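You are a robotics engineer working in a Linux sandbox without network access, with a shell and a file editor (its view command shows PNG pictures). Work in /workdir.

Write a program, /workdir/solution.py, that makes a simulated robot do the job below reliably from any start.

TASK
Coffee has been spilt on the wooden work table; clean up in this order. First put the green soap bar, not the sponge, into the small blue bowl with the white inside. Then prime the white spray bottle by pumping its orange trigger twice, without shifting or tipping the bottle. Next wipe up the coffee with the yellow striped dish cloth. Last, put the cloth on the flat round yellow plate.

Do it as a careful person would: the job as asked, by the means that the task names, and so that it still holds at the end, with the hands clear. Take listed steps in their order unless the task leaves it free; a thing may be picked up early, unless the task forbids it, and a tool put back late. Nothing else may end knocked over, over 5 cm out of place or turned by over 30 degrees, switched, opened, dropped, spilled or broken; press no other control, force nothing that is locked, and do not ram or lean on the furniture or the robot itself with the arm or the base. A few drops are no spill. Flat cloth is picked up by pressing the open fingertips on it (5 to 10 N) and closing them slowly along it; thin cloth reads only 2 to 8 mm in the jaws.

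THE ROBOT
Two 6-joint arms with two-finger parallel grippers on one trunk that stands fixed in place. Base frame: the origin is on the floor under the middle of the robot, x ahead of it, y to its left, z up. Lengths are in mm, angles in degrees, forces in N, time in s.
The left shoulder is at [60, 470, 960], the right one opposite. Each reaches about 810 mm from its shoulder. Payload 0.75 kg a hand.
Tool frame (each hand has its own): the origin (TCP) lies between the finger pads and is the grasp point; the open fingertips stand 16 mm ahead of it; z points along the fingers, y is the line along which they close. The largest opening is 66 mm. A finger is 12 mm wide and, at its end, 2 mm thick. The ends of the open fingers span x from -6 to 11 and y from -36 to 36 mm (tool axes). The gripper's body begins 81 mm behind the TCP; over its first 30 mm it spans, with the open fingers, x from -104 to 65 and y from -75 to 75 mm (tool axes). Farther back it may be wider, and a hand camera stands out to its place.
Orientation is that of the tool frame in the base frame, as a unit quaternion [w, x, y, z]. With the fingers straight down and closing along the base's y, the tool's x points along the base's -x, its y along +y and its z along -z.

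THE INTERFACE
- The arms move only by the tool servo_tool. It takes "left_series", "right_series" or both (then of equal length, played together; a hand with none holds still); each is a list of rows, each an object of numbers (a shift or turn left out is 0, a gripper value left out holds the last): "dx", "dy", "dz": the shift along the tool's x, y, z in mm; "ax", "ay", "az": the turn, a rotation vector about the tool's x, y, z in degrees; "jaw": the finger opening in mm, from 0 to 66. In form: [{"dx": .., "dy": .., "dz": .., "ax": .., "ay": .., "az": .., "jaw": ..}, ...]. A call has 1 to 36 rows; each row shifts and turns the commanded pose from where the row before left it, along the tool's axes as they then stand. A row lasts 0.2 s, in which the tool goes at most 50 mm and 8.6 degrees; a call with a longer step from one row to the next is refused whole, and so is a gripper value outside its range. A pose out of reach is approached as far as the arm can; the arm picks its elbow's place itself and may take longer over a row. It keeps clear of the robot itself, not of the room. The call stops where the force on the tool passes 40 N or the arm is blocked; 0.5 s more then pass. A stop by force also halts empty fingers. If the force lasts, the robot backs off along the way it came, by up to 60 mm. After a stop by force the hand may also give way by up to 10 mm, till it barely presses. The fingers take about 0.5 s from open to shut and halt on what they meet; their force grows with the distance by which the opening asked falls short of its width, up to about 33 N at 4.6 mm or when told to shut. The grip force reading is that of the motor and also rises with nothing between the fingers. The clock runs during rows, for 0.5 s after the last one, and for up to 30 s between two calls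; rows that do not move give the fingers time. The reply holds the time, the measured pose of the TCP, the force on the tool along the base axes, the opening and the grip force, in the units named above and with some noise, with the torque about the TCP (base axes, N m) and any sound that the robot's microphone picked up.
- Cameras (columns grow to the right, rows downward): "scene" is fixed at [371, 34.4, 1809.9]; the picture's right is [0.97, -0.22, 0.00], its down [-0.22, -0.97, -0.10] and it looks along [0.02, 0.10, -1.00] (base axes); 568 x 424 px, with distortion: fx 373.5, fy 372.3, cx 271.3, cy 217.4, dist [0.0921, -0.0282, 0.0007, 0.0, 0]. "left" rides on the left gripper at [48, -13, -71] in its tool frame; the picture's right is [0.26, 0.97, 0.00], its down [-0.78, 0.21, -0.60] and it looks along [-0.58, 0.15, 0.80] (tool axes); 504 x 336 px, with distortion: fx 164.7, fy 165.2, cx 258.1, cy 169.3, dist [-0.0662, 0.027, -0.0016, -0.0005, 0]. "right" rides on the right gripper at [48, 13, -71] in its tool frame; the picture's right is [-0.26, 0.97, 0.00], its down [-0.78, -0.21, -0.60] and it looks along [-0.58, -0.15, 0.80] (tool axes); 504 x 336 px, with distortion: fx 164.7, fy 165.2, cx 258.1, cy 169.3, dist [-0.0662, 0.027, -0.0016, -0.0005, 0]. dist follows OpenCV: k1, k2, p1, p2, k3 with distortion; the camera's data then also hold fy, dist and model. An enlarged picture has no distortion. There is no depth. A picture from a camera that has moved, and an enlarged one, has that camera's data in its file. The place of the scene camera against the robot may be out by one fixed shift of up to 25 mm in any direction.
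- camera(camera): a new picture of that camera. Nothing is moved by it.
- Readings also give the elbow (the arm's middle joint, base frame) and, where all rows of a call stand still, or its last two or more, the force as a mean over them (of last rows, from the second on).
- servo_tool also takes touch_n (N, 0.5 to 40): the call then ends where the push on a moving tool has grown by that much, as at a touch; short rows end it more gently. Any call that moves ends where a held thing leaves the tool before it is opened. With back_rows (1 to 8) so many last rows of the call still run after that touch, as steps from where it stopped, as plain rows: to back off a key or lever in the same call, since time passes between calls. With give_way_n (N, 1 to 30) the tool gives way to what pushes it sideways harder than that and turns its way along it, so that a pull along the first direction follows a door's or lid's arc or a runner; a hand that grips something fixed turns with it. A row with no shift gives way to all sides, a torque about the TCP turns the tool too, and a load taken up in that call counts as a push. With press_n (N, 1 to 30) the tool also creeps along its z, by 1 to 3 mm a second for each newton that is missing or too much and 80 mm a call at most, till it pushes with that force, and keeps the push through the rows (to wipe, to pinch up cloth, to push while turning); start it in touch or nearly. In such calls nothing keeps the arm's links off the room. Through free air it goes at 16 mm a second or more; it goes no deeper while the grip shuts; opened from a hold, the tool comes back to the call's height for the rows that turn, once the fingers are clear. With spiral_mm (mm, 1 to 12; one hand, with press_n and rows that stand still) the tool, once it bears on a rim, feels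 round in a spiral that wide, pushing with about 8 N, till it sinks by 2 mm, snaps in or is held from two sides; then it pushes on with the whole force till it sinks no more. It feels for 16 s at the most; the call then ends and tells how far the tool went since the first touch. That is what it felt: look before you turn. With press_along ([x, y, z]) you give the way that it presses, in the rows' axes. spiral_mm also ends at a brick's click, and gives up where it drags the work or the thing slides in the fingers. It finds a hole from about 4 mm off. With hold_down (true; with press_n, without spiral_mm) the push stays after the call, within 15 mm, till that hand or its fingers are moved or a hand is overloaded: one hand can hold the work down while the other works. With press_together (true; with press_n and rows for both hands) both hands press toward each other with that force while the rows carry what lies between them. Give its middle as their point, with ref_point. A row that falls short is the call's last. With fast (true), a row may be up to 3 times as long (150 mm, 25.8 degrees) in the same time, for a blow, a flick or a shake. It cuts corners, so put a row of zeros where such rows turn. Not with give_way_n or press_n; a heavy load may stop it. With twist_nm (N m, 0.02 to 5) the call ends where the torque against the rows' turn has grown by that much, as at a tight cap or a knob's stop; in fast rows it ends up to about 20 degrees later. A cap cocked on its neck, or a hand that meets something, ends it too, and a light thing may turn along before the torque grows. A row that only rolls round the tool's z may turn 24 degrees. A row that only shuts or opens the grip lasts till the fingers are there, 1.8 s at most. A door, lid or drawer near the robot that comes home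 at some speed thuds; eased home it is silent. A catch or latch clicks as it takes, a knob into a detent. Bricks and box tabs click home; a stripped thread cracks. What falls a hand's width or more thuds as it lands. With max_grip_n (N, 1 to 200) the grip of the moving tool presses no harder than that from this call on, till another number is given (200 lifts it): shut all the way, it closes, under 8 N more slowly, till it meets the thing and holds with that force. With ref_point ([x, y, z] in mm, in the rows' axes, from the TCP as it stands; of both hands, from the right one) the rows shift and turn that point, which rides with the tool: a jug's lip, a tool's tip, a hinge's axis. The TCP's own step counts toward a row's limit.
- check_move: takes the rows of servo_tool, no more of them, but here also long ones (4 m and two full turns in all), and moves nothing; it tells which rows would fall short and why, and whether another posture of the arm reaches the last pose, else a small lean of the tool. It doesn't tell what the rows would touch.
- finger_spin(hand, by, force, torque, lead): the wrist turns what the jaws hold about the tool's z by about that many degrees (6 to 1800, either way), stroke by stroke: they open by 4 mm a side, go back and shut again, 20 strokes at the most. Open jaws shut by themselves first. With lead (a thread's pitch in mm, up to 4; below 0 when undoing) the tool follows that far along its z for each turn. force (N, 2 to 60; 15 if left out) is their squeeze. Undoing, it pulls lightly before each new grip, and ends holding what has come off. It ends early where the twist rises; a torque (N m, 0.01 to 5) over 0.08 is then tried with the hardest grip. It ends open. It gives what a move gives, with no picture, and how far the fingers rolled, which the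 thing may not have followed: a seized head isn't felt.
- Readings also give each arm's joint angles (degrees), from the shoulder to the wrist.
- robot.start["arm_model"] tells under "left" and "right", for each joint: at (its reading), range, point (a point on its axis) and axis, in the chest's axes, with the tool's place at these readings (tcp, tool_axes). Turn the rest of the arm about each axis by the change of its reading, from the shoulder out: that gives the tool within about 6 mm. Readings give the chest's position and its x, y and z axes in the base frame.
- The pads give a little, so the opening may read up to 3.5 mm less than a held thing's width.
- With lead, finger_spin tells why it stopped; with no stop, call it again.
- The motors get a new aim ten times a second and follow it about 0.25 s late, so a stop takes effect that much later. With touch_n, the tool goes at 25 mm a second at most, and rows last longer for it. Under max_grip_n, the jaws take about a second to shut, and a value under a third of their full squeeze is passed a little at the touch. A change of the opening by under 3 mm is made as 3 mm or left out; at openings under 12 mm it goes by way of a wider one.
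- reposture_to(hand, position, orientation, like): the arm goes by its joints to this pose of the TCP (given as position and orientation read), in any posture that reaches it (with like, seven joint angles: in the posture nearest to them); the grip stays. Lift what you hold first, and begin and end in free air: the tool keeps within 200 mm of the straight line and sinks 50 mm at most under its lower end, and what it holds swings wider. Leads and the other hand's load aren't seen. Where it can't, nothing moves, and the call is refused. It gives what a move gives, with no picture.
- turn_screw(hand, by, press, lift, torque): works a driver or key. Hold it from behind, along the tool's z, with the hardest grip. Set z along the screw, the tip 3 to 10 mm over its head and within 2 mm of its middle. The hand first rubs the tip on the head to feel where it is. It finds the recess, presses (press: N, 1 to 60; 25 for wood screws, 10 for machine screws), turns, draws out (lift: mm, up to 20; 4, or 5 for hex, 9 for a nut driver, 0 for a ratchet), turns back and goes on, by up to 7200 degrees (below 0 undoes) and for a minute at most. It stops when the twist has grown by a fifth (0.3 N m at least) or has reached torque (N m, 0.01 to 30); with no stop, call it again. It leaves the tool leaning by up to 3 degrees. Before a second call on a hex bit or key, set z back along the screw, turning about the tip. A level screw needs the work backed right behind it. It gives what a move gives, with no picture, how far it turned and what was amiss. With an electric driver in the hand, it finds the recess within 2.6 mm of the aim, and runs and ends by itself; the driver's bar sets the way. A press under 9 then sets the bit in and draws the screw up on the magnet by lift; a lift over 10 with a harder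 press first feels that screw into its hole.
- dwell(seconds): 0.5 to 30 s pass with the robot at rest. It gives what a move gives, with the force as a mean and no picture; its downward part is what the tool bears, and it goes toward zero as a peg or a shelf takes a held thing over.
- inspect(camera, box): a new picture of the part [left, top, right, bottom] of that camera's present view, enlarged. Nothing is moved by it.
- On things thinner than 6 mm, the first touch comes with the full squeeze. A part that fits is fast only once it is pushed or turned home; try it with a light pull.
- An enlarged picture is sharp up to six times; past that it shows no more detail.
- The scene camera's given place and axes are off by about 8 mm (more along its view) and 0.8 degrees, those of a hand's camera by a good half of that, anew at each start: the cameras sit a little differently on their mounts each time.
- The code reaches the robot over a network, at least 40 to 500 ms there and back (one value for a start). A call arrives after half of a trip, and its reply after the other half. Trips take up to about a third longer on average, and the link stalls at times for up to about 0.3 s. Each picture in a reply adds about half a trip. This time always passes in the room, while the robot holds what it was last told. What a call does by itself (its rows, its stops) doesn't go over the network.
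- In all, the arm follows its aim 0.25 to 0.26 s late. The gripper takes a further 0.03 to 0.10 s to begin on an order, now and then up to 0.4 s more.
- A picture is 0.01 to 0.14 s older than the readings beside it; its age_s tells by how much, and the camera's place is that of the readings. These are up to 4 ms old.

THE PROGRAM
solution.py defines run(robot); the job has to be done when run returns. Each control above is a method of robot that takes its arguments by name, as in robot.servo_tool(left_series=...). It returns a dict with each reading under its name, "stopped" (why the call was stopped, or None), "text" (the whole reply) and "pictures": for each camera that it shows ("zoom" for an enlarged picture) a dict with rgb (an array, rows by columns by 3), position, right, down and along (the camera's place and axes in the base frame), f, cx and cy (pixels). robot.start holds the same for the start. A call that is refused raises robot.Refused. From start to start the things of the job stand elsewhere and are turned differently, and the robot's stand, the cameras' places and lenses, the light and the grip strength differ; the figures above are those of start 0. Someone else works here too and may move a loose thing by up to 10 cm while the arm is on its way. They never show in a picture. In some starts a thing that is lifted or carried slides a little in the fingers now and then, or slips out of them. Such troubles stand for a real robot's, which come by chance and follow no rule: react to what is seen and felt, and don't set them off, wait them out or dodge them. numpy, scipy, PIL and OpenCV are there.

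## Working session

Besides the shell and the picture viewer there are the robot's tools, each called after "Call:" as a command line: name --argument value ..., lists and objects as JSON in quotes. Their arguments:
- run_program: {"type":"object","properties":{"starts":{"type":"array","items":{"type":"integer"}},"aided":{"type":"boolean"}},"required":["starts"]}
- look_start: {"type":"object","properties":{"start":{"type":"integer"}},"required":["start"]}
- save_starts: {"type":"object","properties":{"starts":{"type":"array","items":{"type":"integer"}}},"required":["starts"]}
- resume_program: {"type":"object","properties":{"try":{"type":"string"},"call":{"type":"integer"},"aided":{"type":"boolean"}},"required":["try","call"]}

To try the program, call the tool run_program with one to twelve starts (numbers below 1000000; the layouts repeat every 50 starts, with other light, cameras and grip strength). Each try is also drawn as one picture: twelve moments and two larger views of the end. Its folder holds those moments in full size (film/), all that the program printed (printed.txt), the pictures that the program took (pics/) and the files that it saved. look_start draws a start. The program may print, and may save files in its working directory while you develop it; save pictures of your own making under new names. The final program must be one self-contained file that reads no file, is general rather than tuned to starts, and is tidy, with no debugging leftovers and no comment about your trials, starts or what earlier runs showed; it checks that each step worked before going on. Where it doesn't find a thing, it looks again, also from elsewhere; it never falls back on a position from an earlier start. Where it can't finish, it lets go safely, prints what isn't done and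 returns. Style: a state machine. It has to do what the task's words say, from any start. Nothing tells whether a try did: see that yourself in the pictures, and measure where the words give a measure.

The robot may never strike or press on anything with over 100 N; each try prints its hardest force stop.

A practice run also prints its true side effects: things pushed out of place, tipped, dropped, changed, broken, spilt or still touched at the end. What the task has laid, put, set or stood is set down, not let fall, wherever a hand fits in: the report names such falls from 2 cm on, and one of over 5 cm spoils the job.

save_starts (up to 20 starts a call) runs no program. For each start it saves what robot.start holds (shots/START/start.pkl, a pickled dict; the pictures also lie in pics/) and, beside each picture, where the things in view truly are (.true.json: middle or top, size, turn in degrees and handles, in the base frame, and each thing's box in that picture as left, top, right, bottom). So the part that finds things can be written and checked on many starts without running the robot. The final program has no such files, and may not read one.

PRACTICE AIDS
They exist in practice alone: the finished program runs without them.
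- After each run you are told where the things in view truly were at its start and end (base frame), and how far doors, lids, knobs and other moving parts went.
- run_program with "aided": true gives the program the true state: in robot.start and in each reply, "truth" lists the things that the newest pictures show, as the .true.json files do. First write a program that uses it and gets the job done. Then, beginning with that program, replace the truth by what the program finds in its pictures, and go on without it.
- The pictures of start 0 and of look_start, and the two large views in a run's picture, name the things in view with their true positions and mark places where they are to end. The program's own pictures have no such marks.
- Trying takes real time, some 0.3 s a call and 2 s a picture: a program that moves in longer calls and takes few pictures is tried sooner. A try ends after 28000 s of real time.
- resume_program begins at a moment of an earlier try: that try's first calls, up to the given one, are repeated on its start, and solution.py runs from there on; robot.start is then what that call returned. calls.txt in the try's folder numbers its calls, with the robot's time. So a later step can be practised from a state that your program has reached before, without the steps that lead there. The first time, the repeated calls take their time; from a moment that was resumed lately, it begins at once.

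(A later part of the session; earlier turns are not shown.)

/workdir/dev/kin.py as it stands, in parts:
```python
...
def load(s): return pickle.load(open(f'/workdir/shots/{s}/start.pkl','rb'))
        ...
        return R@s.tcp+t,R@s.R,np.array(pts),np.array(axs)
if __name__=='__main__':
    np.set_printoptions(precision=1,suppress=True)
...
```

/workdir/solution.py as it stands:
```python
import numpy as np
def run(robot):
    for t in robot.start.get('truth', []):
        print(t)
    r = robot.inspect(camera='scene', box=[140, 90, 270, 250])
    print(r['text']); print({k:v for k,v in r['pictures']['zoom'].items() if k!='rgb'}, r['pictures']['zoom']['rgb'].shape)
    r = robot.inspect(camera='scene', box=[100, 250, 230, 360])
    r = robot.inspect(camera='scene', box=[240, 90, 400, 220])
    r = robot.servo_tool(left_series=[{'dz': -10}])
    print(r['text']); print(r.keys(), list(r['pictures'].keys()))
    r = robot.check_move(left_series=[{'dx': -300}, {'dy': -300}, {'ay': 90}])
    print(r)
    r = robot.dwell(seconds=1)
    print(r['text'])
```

```bash
cd /workdir; cat > dev/lib0.py <<'E'
import numpy as np, cv2, pickle
from scipy.spatial.transform import Rotation as Rot
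np.set_printoptions(precision=1, suppress=True, linewidth=160)

def quat_R(q): return Rot.from_quat([q[1], q[2], q[3], q[0]]).as_matrix()
def frame(z, y):
    z = np.array(z, float); z /= np.linalg.norm(z)
    y = np.array(y, float); y = y - z * (y @ z); y /= np.linalg.norm(y)
    return np.column_stack([np.cross(y, z), y, z])
DOWN = frame([0, 0, -1], [0, 1, 0])
def Rz(d): return Rot.from_euler('z', d, degrees=True).as_matrix()

class Arm:
    def __init__(s, robot, name):
        s.robot, s.name = robot, name
        s.take(robot.start); s.cp, s.cR = s.p.copy(), s.R.copy()
    def take(s, r):
        s.r = r
        s.p = np.array(r[s.name + '_position']); s.R = quat_R(r[s.name + '_orientation'])
        s.F = np.array(r[s.name + '_wrist_force']); s.q = np.array(r[s.name + '_joint angles'])
        s.jaw = r[s.name + '_opening']; s.grip = r[s.name + '_finger_force']
    def rows(s, p, R, step=30, turn=7, n=None):
        rv = Rot.from_matrix(s.cR.T @ R).as_rotvec()
        n = n or max(1, int(np.ceil(max(np.linalg.norm(p - s.cp) / step, np.degrees(np.linalg.norm(rv)) / turn))))
        out = []; Rc = s.cR
        for i in range(n):
            d = Rc.T @ (p - s.cp) / n; a = np.degrees(rv) / n
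            out.append(dict(dx=d[0], dy=d[1], dz=d[2], ax=a[0], ay=a[1], az=a[2]))
            Rc = Rc @ Rot.from_rotvec(rv / n).as_matrix()
        s.cp, s.cR = np.array(p, float), R
        return [{k: float(v) for k, v in r.items()} for r in out]
    def send(s, rows, tag='', **kw):
        for i in range(0, len(rows), 36):
            r = s.robot.servo_tool(**{s.name + '_series': rows[i:i + 36]}, **kw); s.take(r)
            if r['stopped']: break
        s.log(tag)
        return r
    def log(s, tag=''):
        r = s.r
        extra = [k + '=' + str(r[k]) for k in r if k not in ('text', 'truth', 'pictures', 'stopped', 't', 'arm_model') and not k.startswith(('left_', 'right_', 'chest')) and 'joints allow' not in k]
        print(f"{r['t']:6.1f} {s.name[0]} {tag} p={s.p} e={s.p - s.cp} rot={np.degrees(Rot.from_matrix(s.R @ s.cR.T).as_rotvec())} F={s.F} q={s.q.round(0)[[0,1,3,4,5,6]]} jaw={s.jaw} g={s.grip}", r['stopped'] or '', *extra)
    def go(s, p, R=None, step=30, turn=7, n=None, still=0, tag='', jaw=None, **kw):
        rows = s.rows(np.array(p, float), s.cR if R is None else R, step, turn, n) + [{'dx': 0.0}] * still
        if jaw is not None: rows[0] = dict(rows[0], jaw=jaw)
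        return s.send(rows, tag, **kw)
LOG = []
def snap(robot, cam, tag='', box=None):
    r = robot.inspect(camera=cam, box=box) if box else robot.camera(camera=cam)
    p = r['pictures']['zoom' if box else cam]
    LOG.append(dict(tag=tag, cam=cam, pic=p, r={k: v for k, v in r.items() if k != 'pictures'}))
    pickle.dump(LOG, open('log.pkl', 'wb'))
    return p
def truth(r, name):
    for t in r.get('truth', []):
        if t['name'] == name: return t
E
cat > dev/e1.py <<'E'
def run(robot):
    L = Arm(robot, 'left')
    tr = np.array(truth(robot.start, 'spray bottle trigger')['handles'][0])
    c = tr + [0, 29, 0]
    L.go([330, 330, 1120], DOWN, tag='a')
    L.go(L.cp, tag='still', still=3)
    for i in range(4): L.go(L.cp + [0, 0, -5], tag='down5')
    for i in range(4): L.go(L.cp + [0, 0, 5], tag='up5')
    for i in range(4): L.go(L.cp + [2, 0, 0], tag='x2')
    for i in range(4): L.go(L.cp + [0, 2, 0], tag='y2')
    for i in range(4): L.go(L.cp + [0, -2, 0], tag='y-2')
    H = frame([1, 0, 0], [0, 1, 0])
    L.go(c + [-150, 0, 0], H, tag='H')
    snap(robot, 'left', 'H150')
    L.go(c + [-70, 0, 0], H, tag='H')
    snap(robot, 'left', 'H70')
    snap(robot, 'left', 'H70', [130, 80, 380, 300])
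    snap(robot, 'scene')
    L.go(c + [-150, 0, 0], H, tag='H')
    L.go(c + [-150, 0, 0], frame([1, 0, 0], [0, 0, 1]), tag='H')
    H = frame([1, 0, 0], [0, -1, 0])
    L.go(c + [-150, 0, 0], H, tag='H')
    snap(robot, 'left', 'U150')
    L.go(c + [-70, 0, 0], H, tag='H')
    snap(robot, 'left', 'U70')
    snap(robot, 'left', 'U70', [130, 80, 380, 300])
    snap(robot, 'scene')
E
cat dev/lib0.py dev/e1.py > solution.py
```

```text
(no output)
```

Call:
run_program --starts '[0]' --aided true

```text
start 0: the program ran to its end; ended at 42 s after 36 calls; force stops 0; side effects: none; picture: runs/005_start0/film.png
truly, at the start (base frame, mm): olive oil soap bar middle [520.0, 370.0, 884.0], turned -90.0 degrees; grater bowl top [436.0, 196.0, 867.0], turned 9.0 degrees; spray bottle trigger middle [590.0, 131.0, 1085.0], turned to -0.0 degrees (shut 0.0, open 20.0); dish cloth middle [510.0, -117.0, 862.0], its own corners [[398.0, -67.0, 861.0], [399.0, -68.0, 863.0], [614.0, -63.0, 863.0], [616.0, -61.0, 861.0]], 54% lying open; side plate middle [520.0, 370.0, 869.0], turned -90.0 degrees; small blue bowl middle [436.0, 196.0, 891.0], turned 9.0 degrees; spray bottle middle [590.0, 167.0, 995.0], turned 90.0 degrees; almond middle [497.0, 566.0, 875.0], turned 64.0 degrees; almond middle [465.0, 583.0, 875.0], turned 95.0 degrees; work table right drawer middle [590.0, 145.0, 731.0], slid to 0.0 (shut 0.0, open 340.0); almond middle [530.0, 568.0, 875.0], turned 74.0 degrees; almond middle [472.0, 612.0, 875.0], turned -21.0 degrees
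truly, at the end (base frame, mm): olive oil soap bar middle [520.0, 370.0, 884.0], turned -90.0 degrees; spray bottle trigger middle [590.0, 131.0, 1085.0], turned to -0.0 degrees (shut 0.0, open 20.0); dish cloth middle [510.0, -117.0, 862.0], its own corners [[398.0, -67.0, 861.0], [399.0, -68.0, 863.0], [614.0, -63.0, 863.0], [616.0, -61.0, 861.0]], 54% lying open; side plate middle [520.0, 370.0, 869.0], turned -90.0 degrees; spray bottle middle [590.0, 167.0, 995.0], turned 90.0 degrees; small blue bowl middle [436.0, 196.0, 891.0], turned 9.0 degrees; citrus press ram middle [790.0, 20.0, 1177.0], slid to -0.0 (shut 0.0, open 75.0); sponge middle [770.0, 190.0, 876.0]; almond cracker lever middle [790.0, 342.0, 1104.0], turned to -75.0 degrees (shut -75.0, open 3.0); work table right drawer middle [590.0, 145.0, 731.0], slid to 0.0 (shut 0.0, open 340.0); citrus press lever middle [743.0, 63.0, 1380.0], turned to -0.0 degrees (shut 0.0, open 100.0)
truly, parts that move: spray bottle trigger turns from 0 (shut) to 20 (open) degrees: -0 at the start, -0 to -0 on the way, -0 at the end; work table right drawer slides from 0 (shut) to 340 (open) mm: 0 at the start, 0 to 0 on the way, 0 at the end; citrus press ram slides from 0 (shut) to 75 (open) mm: -0 at the start, -0 to -0 on the way, -0 at the end; almond cracker lever turns from -75 (shut) to 3 (open) degrees: -75 at the start, -75 to -75 on the way, -75 at the end; citrus press lever turns from 0 (shut) to 100 (open) degrees: -0 at the start, -0 to -0 on the way, -0 at the end
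.3  330.7 1120.1] e=[-1.7  0.7  0.1] rot=[-0.1  0.3  0.2] F=[ -8.8   3.3 -10.4] q=[ 27.  -9.  89.   0. 101.  27.] jaw=66.1 g=0.1 
  14.4 l x2 p=[ 333.2  331.6 1121.4] e=[-2.8  1.6  1.4] rot=[-0.1  0.1  0.2] F=[-11.6   5.  -11.4] q=[ 27.  -9.  88.   0. 101.  27.] jaw=66.1 g=0.0 
  15.4 l x2 p=[ 334.4  331.6 1121.3] e=[-3.6  1.6  1.3] rot=[-0.1  0.1  0.2] F=[-12.7   5.6 -10.8] q=[ 27.  -9.  88.   0. 101.  27.] jaw=66.1 g=0.1 
  16.4 l y2 p=[ 335.8  333.6 1121.5] e=[-2.2  1.6  1.5] rot=[-0.1  0.1  0.2] F=[-6.6  2.4 -5.4] q=[ 26.  -9.  88.   0. 101.  26.] jaw=66.1 g=0.1 
  17.5 l y2 p=[ 336.2  334.1 1121.6] e=[-1.8  0.1  1.6] rot=[-0.2  0.   0.2] F=[-4.8  1.3 -3.9] q=[ 26.  -9.  88.   0. 101.  26.] jaw=66.1 g=0.0 
  18.5 l y2 p=[ 337.5  336.2 1121.6] e=[-0.5  0.2  1.6] rot=[-0.2  0.   0.2] F=[ 3.8 -3.3  6.2] q=[ 26.  -9.  88.   0. 101.  26.] jaw=66.1 g=0.1 
  19.5 l y2 p=[ 338.3  338.  1121.5] e=[0.3 0.  1.5] rot=[-0.2  0.   0.2] F=[ 2.4 -2.6  5.8] q=[ 25.  -9.  88.   0. 101.  25.] jaw=66.1 g=0.1 
  20.6 l y-2 p=[ 338.3  338.1 1121.4] e=[0.3 2.1 1.4] rot=[-0.2  0.1  0.2] F=[2.3 0.1 2.4] q=[ 25.  -9.  88.   0. 101.  25.] jaw=66.1 g=0.1 
  21.6 l y-2 p=[ 337.3  336.2 1121.1] e=[-0.7  2.2  1.1] rot=[-0.2  0.1  0.1] F=[ 3.9 -1.6  6.1] q=[ 26.  -9.  88.   0. 101.  26.] jaw=66.1 g=0.1 
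  22.6 l y-2 p=[ 337.1  335.4 1121. ] e=[-0.9  3.4  1. ] rot=[-0.2  0.1  0.1] F=[-3.   2.5 -3.2] q=[ 26.  -9.  88.   0. 101.  26.] jaw=66.1 g=0.1 
  23.6 l y-2 p=[ 336.2  333.3 1121. ] e=[-1.8  3.3  1. ] rot=[-0.2  0.   0.1] F=[-1.7  2.6  0.7] q=[ 26.  -9.  88.   0. 101.  26.] jaw=66.1 g=0.0 
  27.0 l H p=[ 439.3  156.2 1082. ] e=[-0.7  3.2  2. ] rot=[-0.1  0.8  0.2] F=[-5.9 13.9  0.9] q=[  60.   10.  113. -106.   65.  126.] jaw=66.1 g=0.2 
  28.9 l H p=[ 516.   154.6 1080.7] e=[-4.   1.6  0.7] rot=[-0.3  0.2  0.3] F=[-11.4  12.2   0.3] q=[  51.   17.  102. -111.   57.  126.] jaw=66.1 g=0.0 
  31.7 l H p=[ 443.7  149.1 1070.7] e=[ 3.7 -3.9 -9.3] rot=[1.1 0.5 0. ] F=[  9.6 -14.1  -3.4] q=[  60.   12.  112. -107.   65.  127.] jaw=66.1 g=0.1 
  35.1 l H p=[ 441.8  150.8 1070.6] e=[ 1.8 -2.2 -9.4] rot=[0.9 0.7 0.2] F=[  6.2 -11.3  -5.9] q=[  60.   12.  112. -107.   66.   37.] jaw=66.1 g=0.1 
  38.7 l H p=[ 441.7  151.2 1070.9] e=[ 1.7 -1.8 -9.1] rot=[0.6 0.6 0.2] F=[ 6.3 -7.8 -4.9] q=[  60.   12.  112. -107.   66.  -53.] jaw=66.1 g=0.0 
  40.5 l H p=[ 516.7  155.1 1080.9] e=[-3.3  2.1  0.9] rot=[-0.4  0.2  0.4] F=[-11.2  12.1   0. ] q=[  51.   17.  102. -111.   57.  -54.] jaw=66.1 g=0.0
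```

```bash
cd /workdir/runs/005_start0; head -14 printed.txt; ls . pics; cat > /workdir/dev/mont.py <<'E'
import sys,cv2,numpy as np
def mont(ims,cols=3,out='/workdir/dev/v.png',w=None):
    h=max(i.shape[0] for i in ims); W=max(i.shape[1] for i in ims)
    ims=[cv2.copyMakeBorder(i,0,h-i.shape[0],0,W-i.shape[1],0) for i in ims]
    while len(ims)%cols: ims.append(np.zeros_like(ims[0]))
    m=np.vstack([np.hstack(ims[i:i+cols]) for i in range(0,len(ims),cols)])
    if w and m.shape[1]>w: m=cv2.resize(m,None,fx=w/m.shape[1],fy=w/m.shape[1],interpolation=cv2.INTER_AREA)
    cv2.imwrite(out,m)
if __name__=='__main__':
    ims=[]
    for f in sys.argv[2:]:
        im=cv2.imread(f); cv2.putText(im,'/'.join(f.split('/')[-3:])[-34:],(3,14),0,.45,(255,0,255),1); ims.append(im)
    mont(ims,int(sys.argv[1]),w=1600)
E
python3 /workdir/dev/mont.py 3 pics/00[1235678]*_left.png pics/*zoom.png pics/00[48]*scene.png
```

```text
   1.5 l a p=[ 335.1  327.9 1118.2] e=[ 5.1 -2.1 -1.8] rot=[0.1 0.5 0.2] F=[14.3 -8.   8.1] q=[ 27.  -8.  88.   0. 101.  27.] jaw=66.1 g=0.1 
   3.2 l still p=[ 334.5  329.2 1118.2] e=[ 4.5 -0.8 -1.8] rot=[0.1 0.7 0.2] F=[13.2 -8.8  7.3] q=[ 27.  -8.  88.   0. 101.  27.] jaw=66.1 g=0.1 
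   4.2 l down5 p=[ 333.7  329.6 1113.3] e=[ 3.7 -0.4 -1.7] rot=[0.2 1.  0.2] F=[14.3 -7.3  8.9] q=[ 27.  -8.  89.   0. 100.  27.] jaw=66.1 g=0.1 
   5.2 l down5 p=[ 333.4  329.9 1107.9] e=[ 3.4 -0.1 -2.1] rot=[0.2 1.  0.2] F=[14.4 -8.2  9.6] q=[27. -9. 91.  0. 99. 27.] jaw=66.1 g=0.1 
   6.2 l down5 p=[ 334.2  329.6 1102.6] e=[ 4.2 -0.4 -2.4] rot=[0.2 0.9 0.2] F=[14.4 -6.2  9.1] q=[27. -9. 92.  0. 98. 27.] jaw=66.1 g=0.1 
   7.2 l down5 p=[ 333.7  329.5 1097.1] e=[ 3.7 -0.5 -2.9] rot=[0.2 1.  0.2] F=[15.2 -7.8  9. ] q=[27. -9. 93.  0. 97. 27.] jaw=66.1 g=0.1 
   8.2 l up5 p=[ 331.4  330.7 1098.1] e=[ 1.4  0.7 -6.9] rot=[0.5 1.4 0.2] F=[ 0.2  0.1 -9.3] q=[27. -9. 93.  0. 98. 27.] jaw=66.1 g=0.1 
   9.2 l up5 p=[ 331.2  330.5 1103.9] e=[ 1.2  0.5 -6.1] rot=[0.5 1.3 0.1] F=[ -1.1   1.6 -10. ] q=[27. -9. 92.  0. 99. 27.] jaw=66.1 g=0.0 
  10.2 l up5 p=[ 330.6  330.7 1108.3] e=[ 0.6  0.7 -6.7] rot=[0.3 1.3 0.1] F=[ -0.7   1.4 -10.2] q=[27. -9. 91.  0. 99. 27.] jaw=66.1 g=0.0 
  11.2 l up5 p=[ 330.7  330.8 1115.4] e=[ 0.7  0.8 -4.6] rot=[0.2 0.9 0.1] F=[-4.3  1.4 -9.6] q=[ 27.  -9.  90.   0. 100.  27.] jaw=66.1 g=0.1 
  12.3 l x2 p=[ 331.3  330.1 1117.4] e=[-0.7  0.1 -2.6] rot=[0.  0.6 0.1] F=[ -6.8   3.  -10.5] q=[ 27.  -9.  89.   0. 100.  27.] jaw=66.1 g=0.1 
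  13.3 l x2 p=[ 332.3  330.7 1120.1] e=[-1.7  0.7  0.1] rot=[-0.1  0.3  0.2] F=[ -8.8   3.3 -10.4] q=[ 27.  -9.  89.   0. 101.  27.] jaw=66.1 g=0.1 
  14.4 l x2 p=[ 333.2  331.6 1121.4] e=[-2.8  1.6  1.4] rot=[-0.1  0.1  0.2] F=[-11.6   5.  -11.4] q=[ 27.  -9.  88.   0. 101.  27.] jaw=66.1 g=0.0 
  15.4 l x2 p=[ 334.4  331.6 1121.3] e=[-3.6  1.6  1.3] rot=[-0.1  0.1  0.2] F=[-12.7   5.6 -10.8] q=[ 27.  -9.  88.   0. 101.  27.] jaw=66.1 g=0.1 
.:
calls.txt
film
film.png
log.pkl
pics
printed.txt
solution.py

pics:
000_left.json
000_left.png
000_right.json
000_right.png
000_scene.json
000_scene.png
029_left.json
029_left.png
031_left.json
031_left.png
032_zoom.json
032_zoom.png
033_scene.json
033_scene.png
038_left.json
038_left.png
040_left.json
040_left.png
041_zoom.json
041_zoom.png
042_scene.json
042_scene.png[ WARN:0@0.009] global loadsave.cpp:275 findDecoder imread_('pics/00[1235678]*_left.png'): can't open/read file: check file path/integrity
[ WARN:0@0.021] global loadsave.cpp:275 findDecoder imread_('pics/00[48]*scene.png'): can't open/read file: check file path/integrity
Traceback (most recent call last):
  File "/workdir/dev/mont.py", line 13, in <module>
    mont(ims,int(sys.argv[1]),w=1600)
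    ~~~~^^^^^^^^^^^^^^^^^^^^^^^^^^^^^
  File "/workdir/dev/mont.py", line 3, in mont
    h=max(i.shape[0] for i in ims); W=max(i.shape[1] for i in ims)
  File "/workdir/dev/mont.py", line 3, in <genexpr>
    h=max(i.shape[0] for i in ims); W=max(i.shape[1] for i in ims)
          ^^^^^^^
AttributeError: 'NoneType' object has no attribute 'shape'
```

View /workdir/dev/v.png

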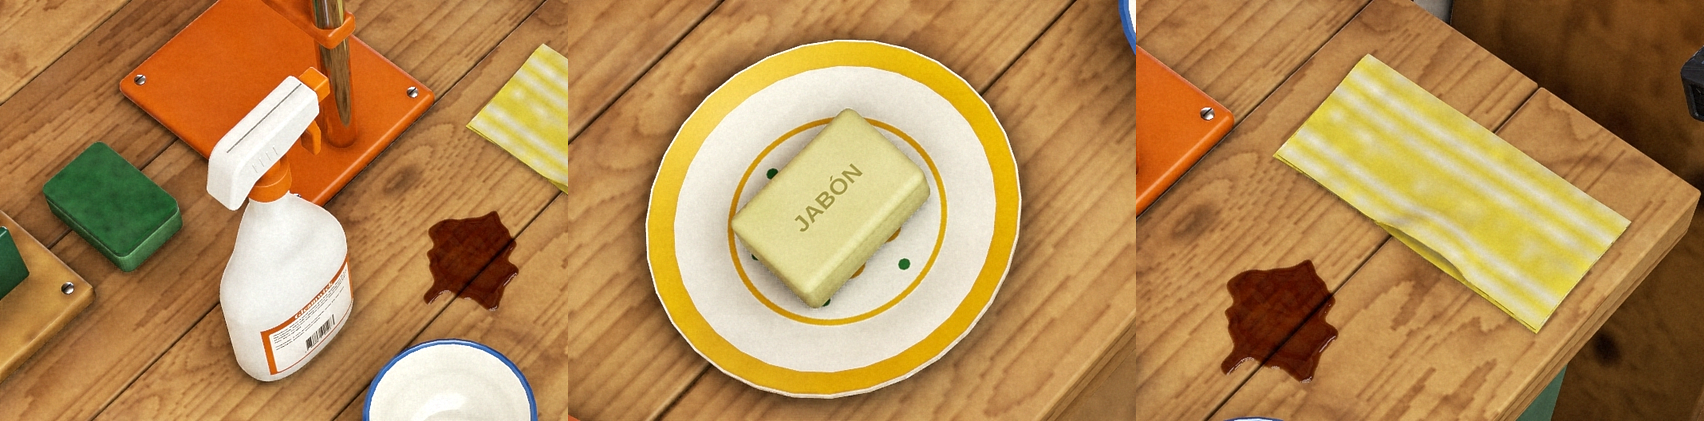

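```bash
cd /workdir/runs/005_start0/pics; python3 /workdir/dev/mont.py 3 029_left.png 031_left.png 032_zoom.png 038_left.png 040_left.png 041_zoom.png 033_scene.png 042_scene.png
```

```text
(no output)
```

View /workdir/dev/v.png

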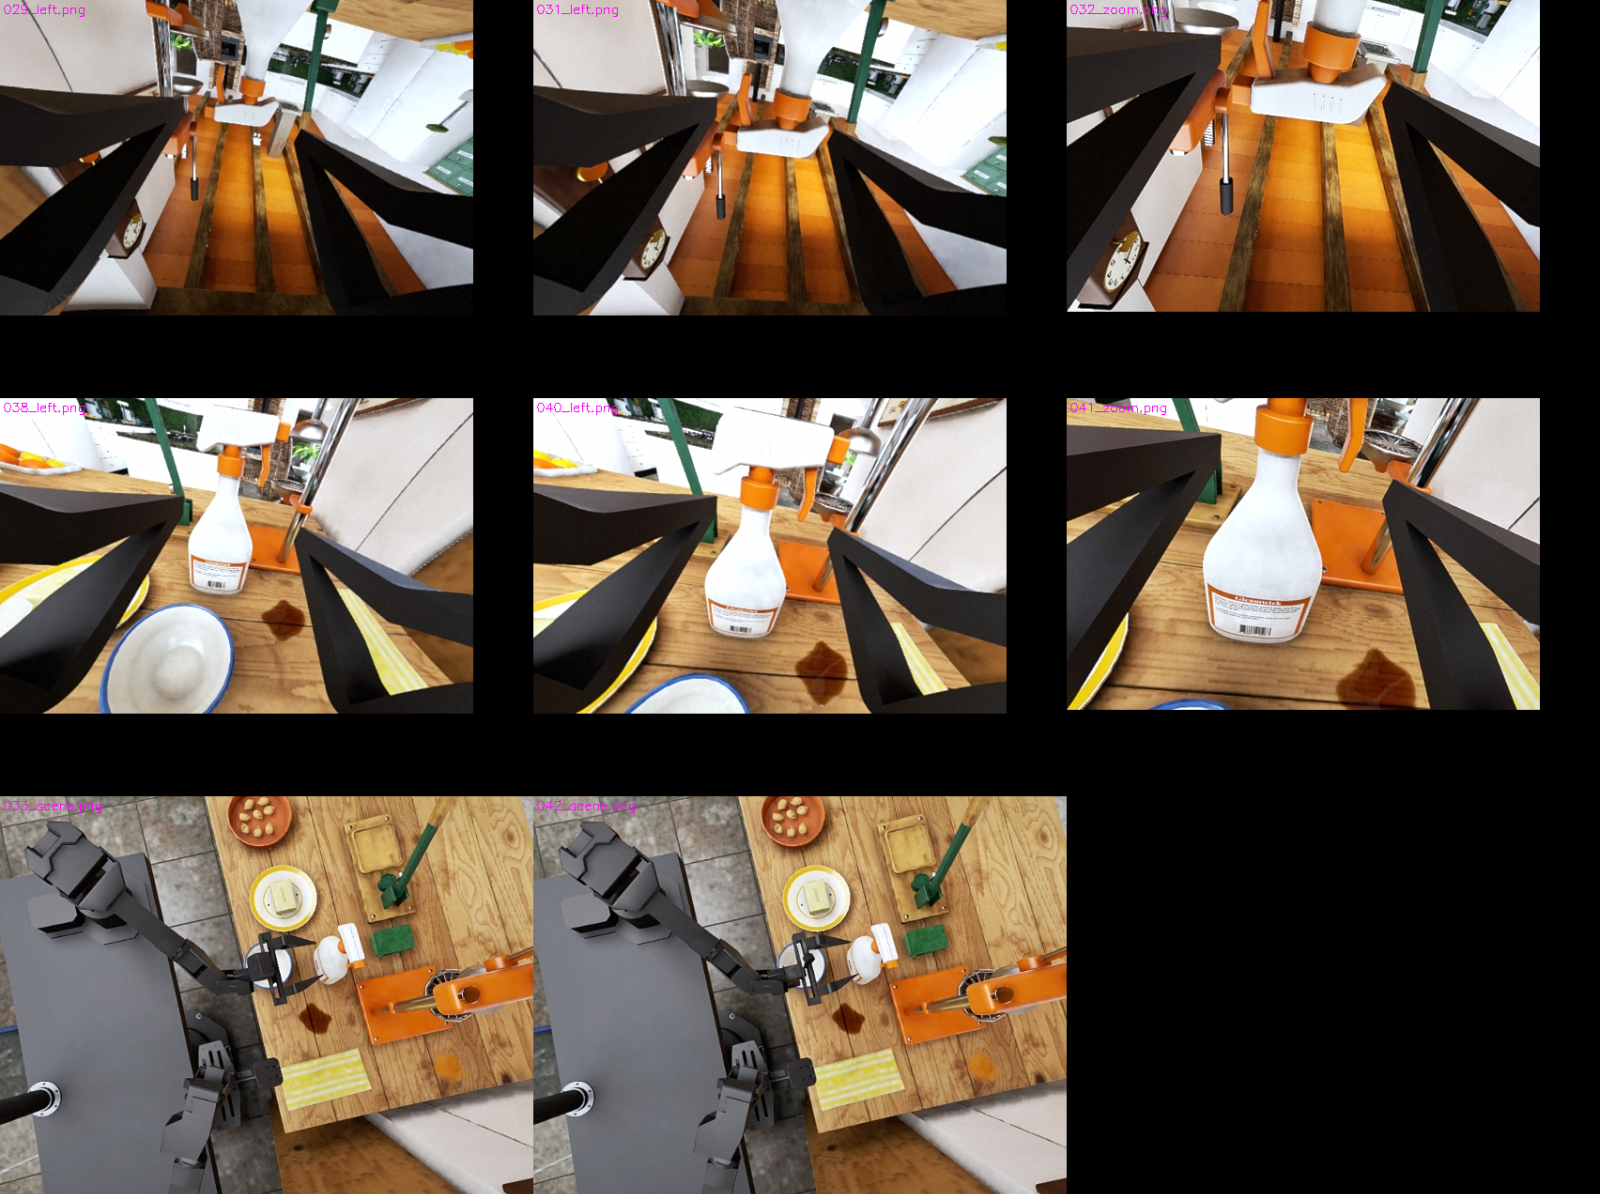

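```bash
cd /workdir; cat > dev/vis0.py <<'E'
import numpy as np, cv2, pickle
def project(pic,P):
    P=np.asarray(P,float)-pic['position']
    x=P@pic['right']; y=P@pic['down']; z=P@pic['along']
    z=np.where(z>1e-3,z,np.nan)
    x=x/z;y=y/z
    if 'dist' in pic:
        k1,k2,p1,p2,k3=pic['dist']; r2=x*x+y*y; g=1+k1*r2+k2*r2**2+k3*r2**3
        x,y=x*g+2*p1*x*y+p2*(r2+2*x*x), y*g+p1*(r2+2*y*y)+2*p2*x*y
    return np.stack([pic['f']*x+pic['cx'],pic.get('fy',pic['f'])*y+pic['cy']],-1)
def rect(pic,o,u,v,nu,nv):
    a,b=np.meshgrid(np.arange(nu),np.arange(nv))
    P=np.array(o,float)+a[...,None]*np.array(u,float)+b[...,None]*np.array(v,float)
    uv=np.nan_to_num(project(pic,P),nan=-1).astype(np.float32)
    return cv2.remap(pic['rgb'],uv[...,0],uv[...,1],cv2.INTER_CUBIC)
E
cat > dev/a1.py <<'E'
import sys; sys.path.insert(0,'/workdir/dev')
from vis0 import *; from mont import mont
L=pickle.load(open('runs/005_start0/log.pkl','rb'))
ims=[]
for e in L:
    if e['cam']!='left' or '150' in e['tag']: continue
    s=4
    im=rect(e['pic'],[590,235,1150],[0,-1/s,0],[0,0,-1/s],140*s,130*s)[:,:,::-1].copy()
    for y in range(100,236,10):
        cv2.line(im,((235-y)*s,0),((235-y)*s,130*s),(255,0,0),1); cv2.putText(im,str(y),((235-y)*s,10),0,.35,(0,0,0))
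    for z in range(1020,1151,10):
        cv2.line(im,(0,(1150-z)*s),(140*s,(1150-z)*s),(255,0,0),1); cv2.putText(im,str(z),(0,(1150-z)*s),0,.35,(0,0,0))
    for y,z in [(135,1108),(124,1080),(131,1085)]: cv2.circle(im,((235-y)*s,(1150-z)*s),4,(0,255,0),-1)
    ims.append(im)
mont(ims,2)
E
python3 dev/a1.py
```

```text
(no output)
```

View /workdir/dev/v.png

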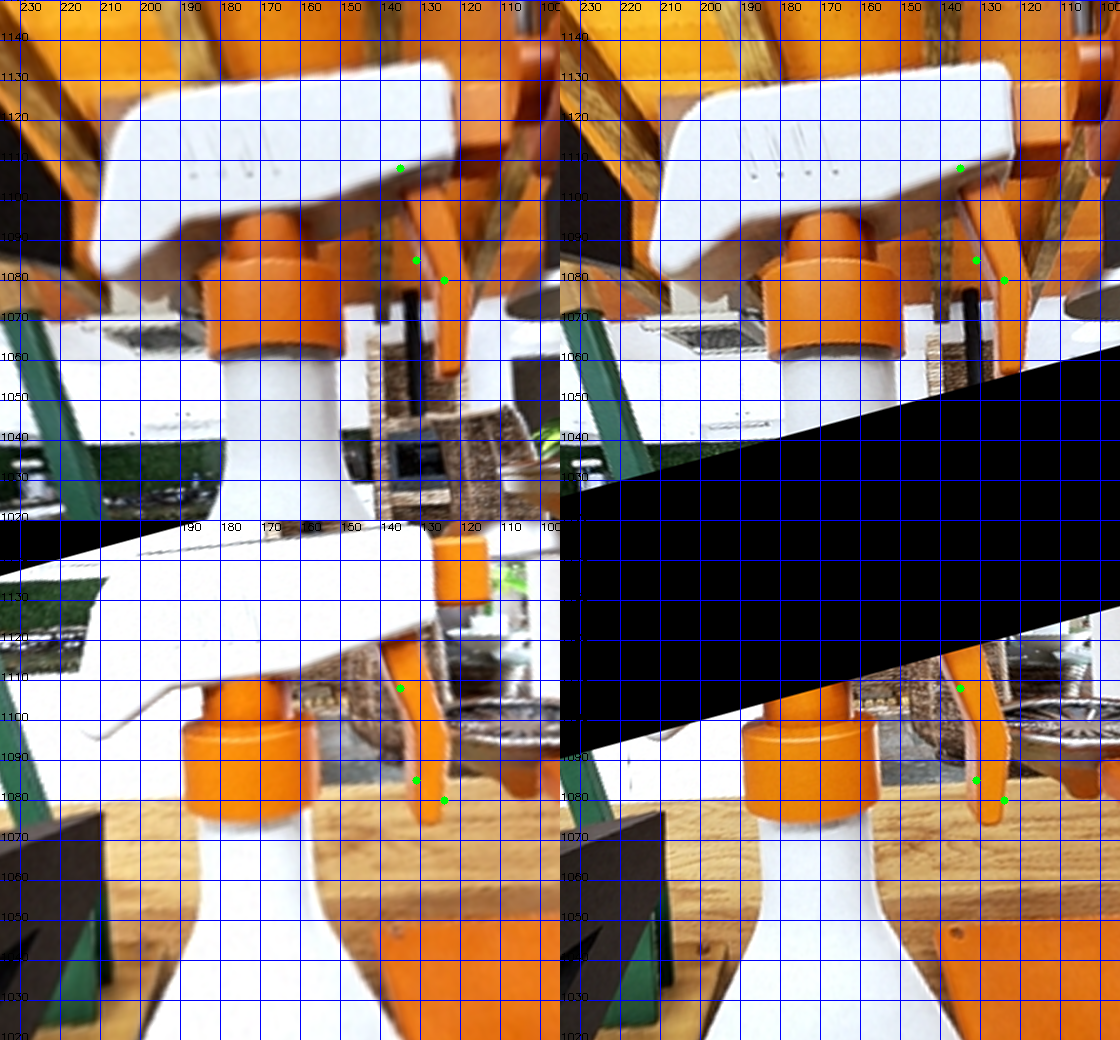

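```bash
cd /workdir; cat >> dev/vis0.py <<'E'
def rays(pic,uv):
    uv=np.asarray(uv,float).reshape(-1,2)
    K=np.array([[pic['f'],0,pic['cx']],[0,pic.get('fy',pic['f']),pic['cy']],[0,0,1]])
    n=cv2.undistortPoints(uv[:,None],K,np.array(pic.get('dist',np.zeros(5)),float))[:,0]
    return n[:,:1]*pic['right']+n[:,1:]*pic['down']+pic['along']
def on_plane(pic,uv,z):
    d=rays(pic,uv); return pic['position']+d*((z-pic['position'][2])/d[:,2])[:,None]
def ortho(pic,z=860,x0=300,x1=800,y0=-350,y1=550,s=1.):
    return rect(pic,[x1,y1,z],[0,-1/s,0],[-1/s,0,0],int((y1-y0)*s),int((x1-x0)*s))
E
cat > dev/a2.py <<'E'
import sys,json; sys.path.insert(0,'/workdir/dev')
from vis0 import *; from mont import mont; from kin import load
ims=[]
for s in range(40):
    d=load(s)
    T={t['name']:t for t in json.load(open(f'shots/{s}/pics/000_scene.true.json'))['things']}
    c=T['dish cloth']['centre']; ox,oy=c[0]-510,c[1]+117
    im=ortho(d['pictures']['scene'],860,360+ox,700+ox,-200+oy,300+oy,.62)[:,:,::-1].copy()
    cv2.putText(im,str(s),(5,20),0,.6,(255,0,0),2)
    for x,y in [(398,-67),(622,-171),(510,50)]: cv2.drawMarker(im,(int((300-y)*.62),int((700-x)*.62)),(255,0,0),0,8)
    ims.append(im)
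    if s<12:
        for h in ('left','right'):
            p=d['pictures'][h]; from scipy.spatial.transform import Rotation as Rot
            q=d[h+'_orientation']; R=Rot.from_quat(q[1:]+q[:1]).as_matrix()
            print(s,h,(R.T@(p['position']-d[h+'_position'])).round(1),(R.T@p['along']).round(3),(R.T@p['right']).round(3),p['f'],p['cx'],p['cy'],p['dist'])
mont(ims,5)
E
python3 dev/a2.py
```

```text
0 left [ 48.5 -12.6 -70.3] [-0.576  0.153  0.803] [ 0.256  0.967 -0.001] 164.7 258.1 169.3 [-0.0662  0.027  -0.0016 -0.0005  0.    ]
0 right [ 48.   13.2 -71.1] [-0.577 -0.152  0.803] [-0.257  0.967 -0.001] 164.7 258.1 169.3 [-0.0662  0.027  -0.0016 -0.0005  0.    ]
1 left [ 48.  -11.9 -70. ] [-0.575  0.155  0.803] [ 0.257  0.966 -0.003] 164.7 258.1 169.3 [-0.0662  0.027  -0.0016 -0.0005  0.    ]
1 right [ 47.6  12.7 -70.9] [-0.577 -0.152  0.803] [-0.256  0.967 -0.002] 164.7 258.1 169.3 [-0.0662  0.027  -0.0016 -0.0005  0.    ]
2 left [ 47.4 -12.9 -70.1] [-0.576  0.152  0.803] [0.257 0.966 0.002] 164.7 258.1 169.3 [-0.0662  0.027  -0.0016 -0.0005  0.    ]
2 right [ 48.2  12.5 -71.3] [-0.577 -0.155  0.802] [-0.256  0.967  0.003] 164.7 258.1 169.3 [-0.0662  0.027  -0.0016 -0.0005  0.    ]
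3 left [ 47.5 -12.8 -70.2] [-0.578  0.155  0.801] [ 0.257  0.967 -0.002] 164.7 258.1 169.3 [-0.0662  0.027  -0.0016 -0.0005  0.    ]
3 right [ 47.7  12.5 -71.1] [-0.577 -0.152  0.802] [-0.256  0.967 -0.   ] 164.7 258.1 169.3 [-0.0662  0.027  -0.0016 -0.0005  0.    ]
4 left [ 47.6 -13.1 -70.5] [-0.578  0.154  0.802] [ 0.257  0.967 -0.001] 164.7 258.1 169.3 [-0.0662  0.027  -0.0016 -0.0005  0.    ]
4 right [ 48.2  12.7 -71.3] [-0.577 -0.152  0.802] [-0.255  0.967 -0.   ] 164.7 258.1 169.3 [-0.0662  0.027  -0.0016 -0.0005  0.    ]
5 left [ 47.4 -12.5 -70.2] [-0.578  0.151  0.802] [0.255 0.967 0.001] 164.7 258.1 169.3 [-0.0662  0.027  -0.0016 -0.0005  0.    ]
5 right [ 48.2  12.4 -70.7] [-0.579 -0.154  0.801] [-0.257  0.966 -0.   ] 164.7 258.1 169.3 [-0.0662  0.027  -0.0016 -0.0005  0.    ]
6 left [ 48.1 -13.3 -70.2] [-0.576  0.152  0.803] [0.256 0.967 0.   ] 164.7 258.1 169.3 [-0.0662  0.027  -0.0016 -0.0005  0.    ]
6 right [ 48.4  12.5 -71.1] [-0.576 -0.152  0.803] [-0.256  0.967 -0.   ] 164.7 258.1 169.3 [-0.0662  0.027  -0.0016 -0.0005  0.    ]
7 left [ 48.4 -12.2 -70.1] [-0.577  0.152  0.803] [0.255 0.967 0.   ] 164.7 258.1 169.3 [-0.0662  0.027  -0.0016 -0.0005  0.    ]
7 right [ 47.8  13.3 -71.1] [-0.575 -0.155  0.803] [-0.258  0.966  0.002] 164.7 258.1 169.3 [-0.0662  0.027  -0.0016 -0.0005  0.    ]
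8 left [ 48.4 -13.5 -69.9] [-0.576  0.152  0.803] [0.257 0.966 0.002] 164.7 258.1 169.3 [-0.0662  0.027  -0.0016 -0.0005  0.    ]
8 right [ 48.5  13.  -70.9] [-0.578 -0.152  0.802] [-0.255  0.967 -0.   ] 164.7 258.1 169.3 [-0.0662  0.027  -0.0016 -0.0005  0.    ]
9 left [ 48.2 -11.8 -70.2] [-0.577  0.154  0.803] [ 0.256  0.967 -0.001] 164.7 258.1 169.3 [-0.0662  0.027  -0.0016 -0.0005  0.    ]
9 right [ 47.8  12.1 -71.4] [-0.577 -0.153  0.802] [-0.256  0.967 -0.   ] 164.7 258.1 169.3 [-0.0662  0.027  -0.0016 -0.0005  0.    ]
10 left [ 47.9 -13.  -70.2] [-0.578  0.151  0.802] [0.256 0.967 0.002] 164.7 258.1 169.3 [-0.0662  0.027  -0.0016 -0.0005  0.    ]
10 right [ 48.6  12.5 -71.1] [-0.578 -0.154  0.801] [-0.257  0.966 -0.   ] 164.7 258.1 169.3 [-0.0662  0.027  -0.0016 -0.0005  0.    ]
11 left [ 48.3 -12.3 -70.3] [-0.578  0.153  0.801] [0.255 0.967 0.   ] 164.7 258.1 169.3 [-0.0662  0.027  -0.0016 -0.0005  0.    ]
11 right [ 47.5  12.7 -71.1] [-0.578 -0.154  0.801] [-0.257  0.966  0.001] 164.7 258.1 169.3 [-0.0662  0.027  -0.0016 -0.0005  0.    ]
```

View /workdir/dev/v.png

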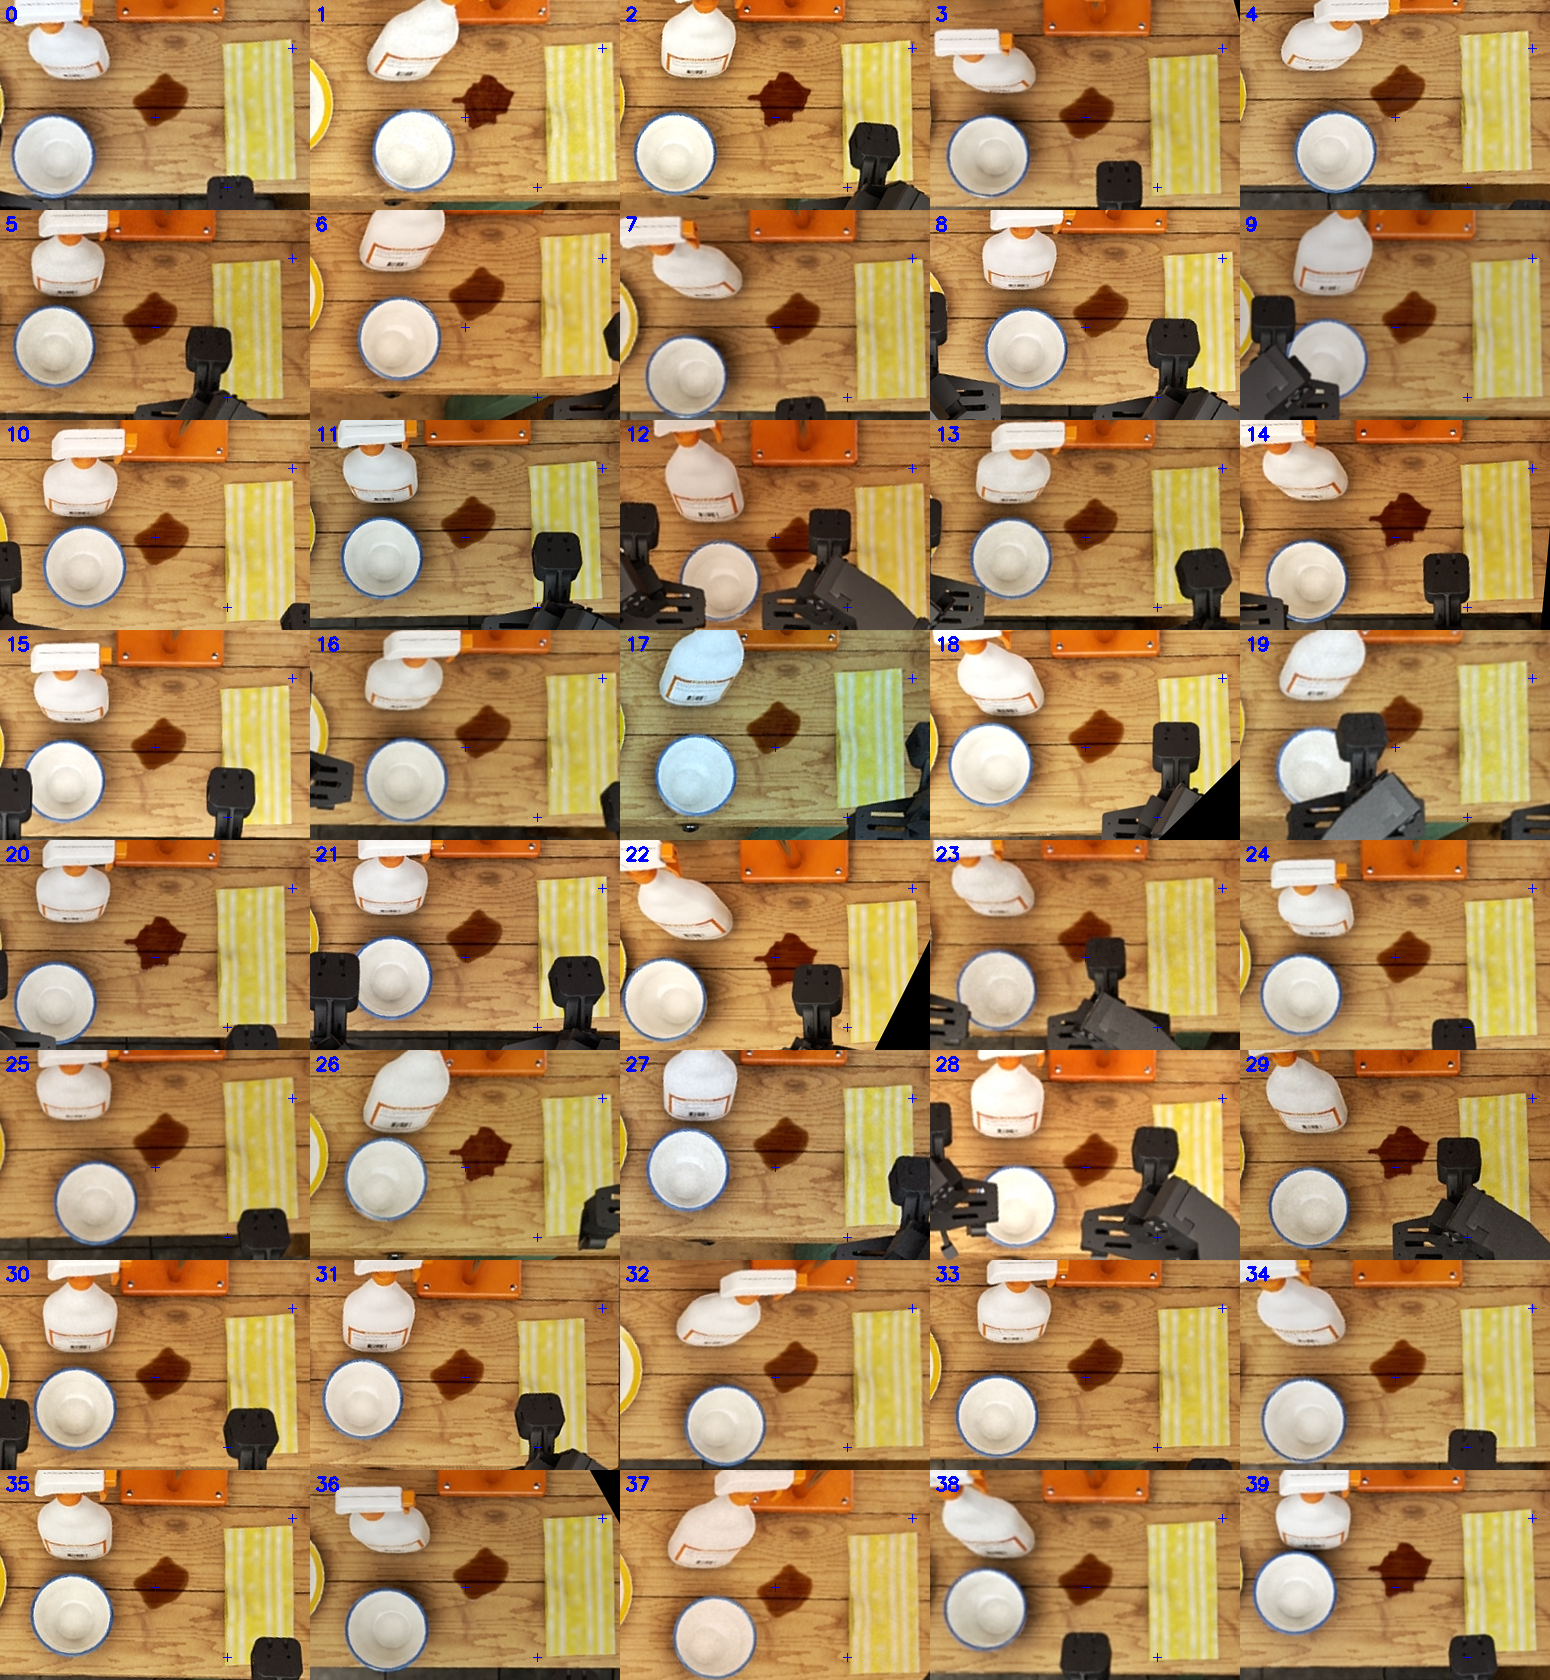

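```bash
cd /workdir; cat >> dev/lib0.py <<'E'
SH = {'left': np.array([60., 470, 960]), 'right': np.array([60., -470, 960])}
def lean(name, p, tilt, roll=0):
    d = np.array(p, float) - SH[name]; d[2] = 0; d /= np.linalg.norm(d)
    t = np.radians(tilt)
    return frame(d * np.sin(t) + [0, 0, -np.cos(t)], np.cross([0, 0, 1], d)) @ Rz(roll)
def pix(pic, P):
    P = np.array(P, float) - pic['position']
    return np.array([pic['f'] * (P @ pic['right']) / (P @ pic['along']) + pic['cx'], pic['f'] * (P @ pic['down']) / (P @ pic['along']) + pic['cy']])
def zoom(robot, P, half, tag=''):
    u, v = pix(robot.start['pictures']['scene'] if 'scene' in robot.start['pictures'] else SC[0], P)
    return snap(robot, 'scene', tag, [int(max(0, u - half)), int(max(0, v - half * .75)), int(min(567, u + half)), int(min(423, v + half * .75))])
E
cat > dev/e2.py <<'E'
def run(robot):
    A = Arm(robot, 'right'); L = Arm(robot, 'left')
    c = np.array(truth(robot.start, 'dish cloth')['centre'])
    k = c + [20, 157, 0]
    L.go([330, 330, 1120], DOWN)
    L.go([380, 100, 1000], frame([.3, -1, -.2], [1, 0, 0]) @ Rz(180) if False else frame([.5, -.8, -.3], [.8, .5, 0]))
    R = lean('right', c, 0)
    A.go(c + [0, 0, 120], R, tag='above')
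    snap(robot, 'right', 'above')
    A.go(c + [0, 0, 40], R, tag='above')
    A.go(c + [0, 0, 28], R, tag='above')
    snap(robot, 'right', 'above')
    r = A.send([{'dx': 0.}] * 8, 'press', press_n=7); print(r['text'])
    snap(robot, 'right', 'pressed')
    r = A.send([{'jaw': float(j)} for j in np.linspace(62, 0, 16)] + [{'dx': 0.}] * 3, 'close', press_n=7); print(r['text'])
    snap(robot, 'right', 'closed')
    A.send([{'dz': -10.}] * 4, 'lift')
    snap(robot, 'right', 'lift40'); snap(robot, 'left')
    A.send([{'dz': -20.}] * 4, 'lift')
    snap(robot, 'right', 'lift120'); snap(robot, 'left')
    r = robot.camera(camera='scene'); print(truth(r, 'dish cloth'))
E
cat dev/lib0.py dev/e2.py > solution.py
```

```text
(no output)
```

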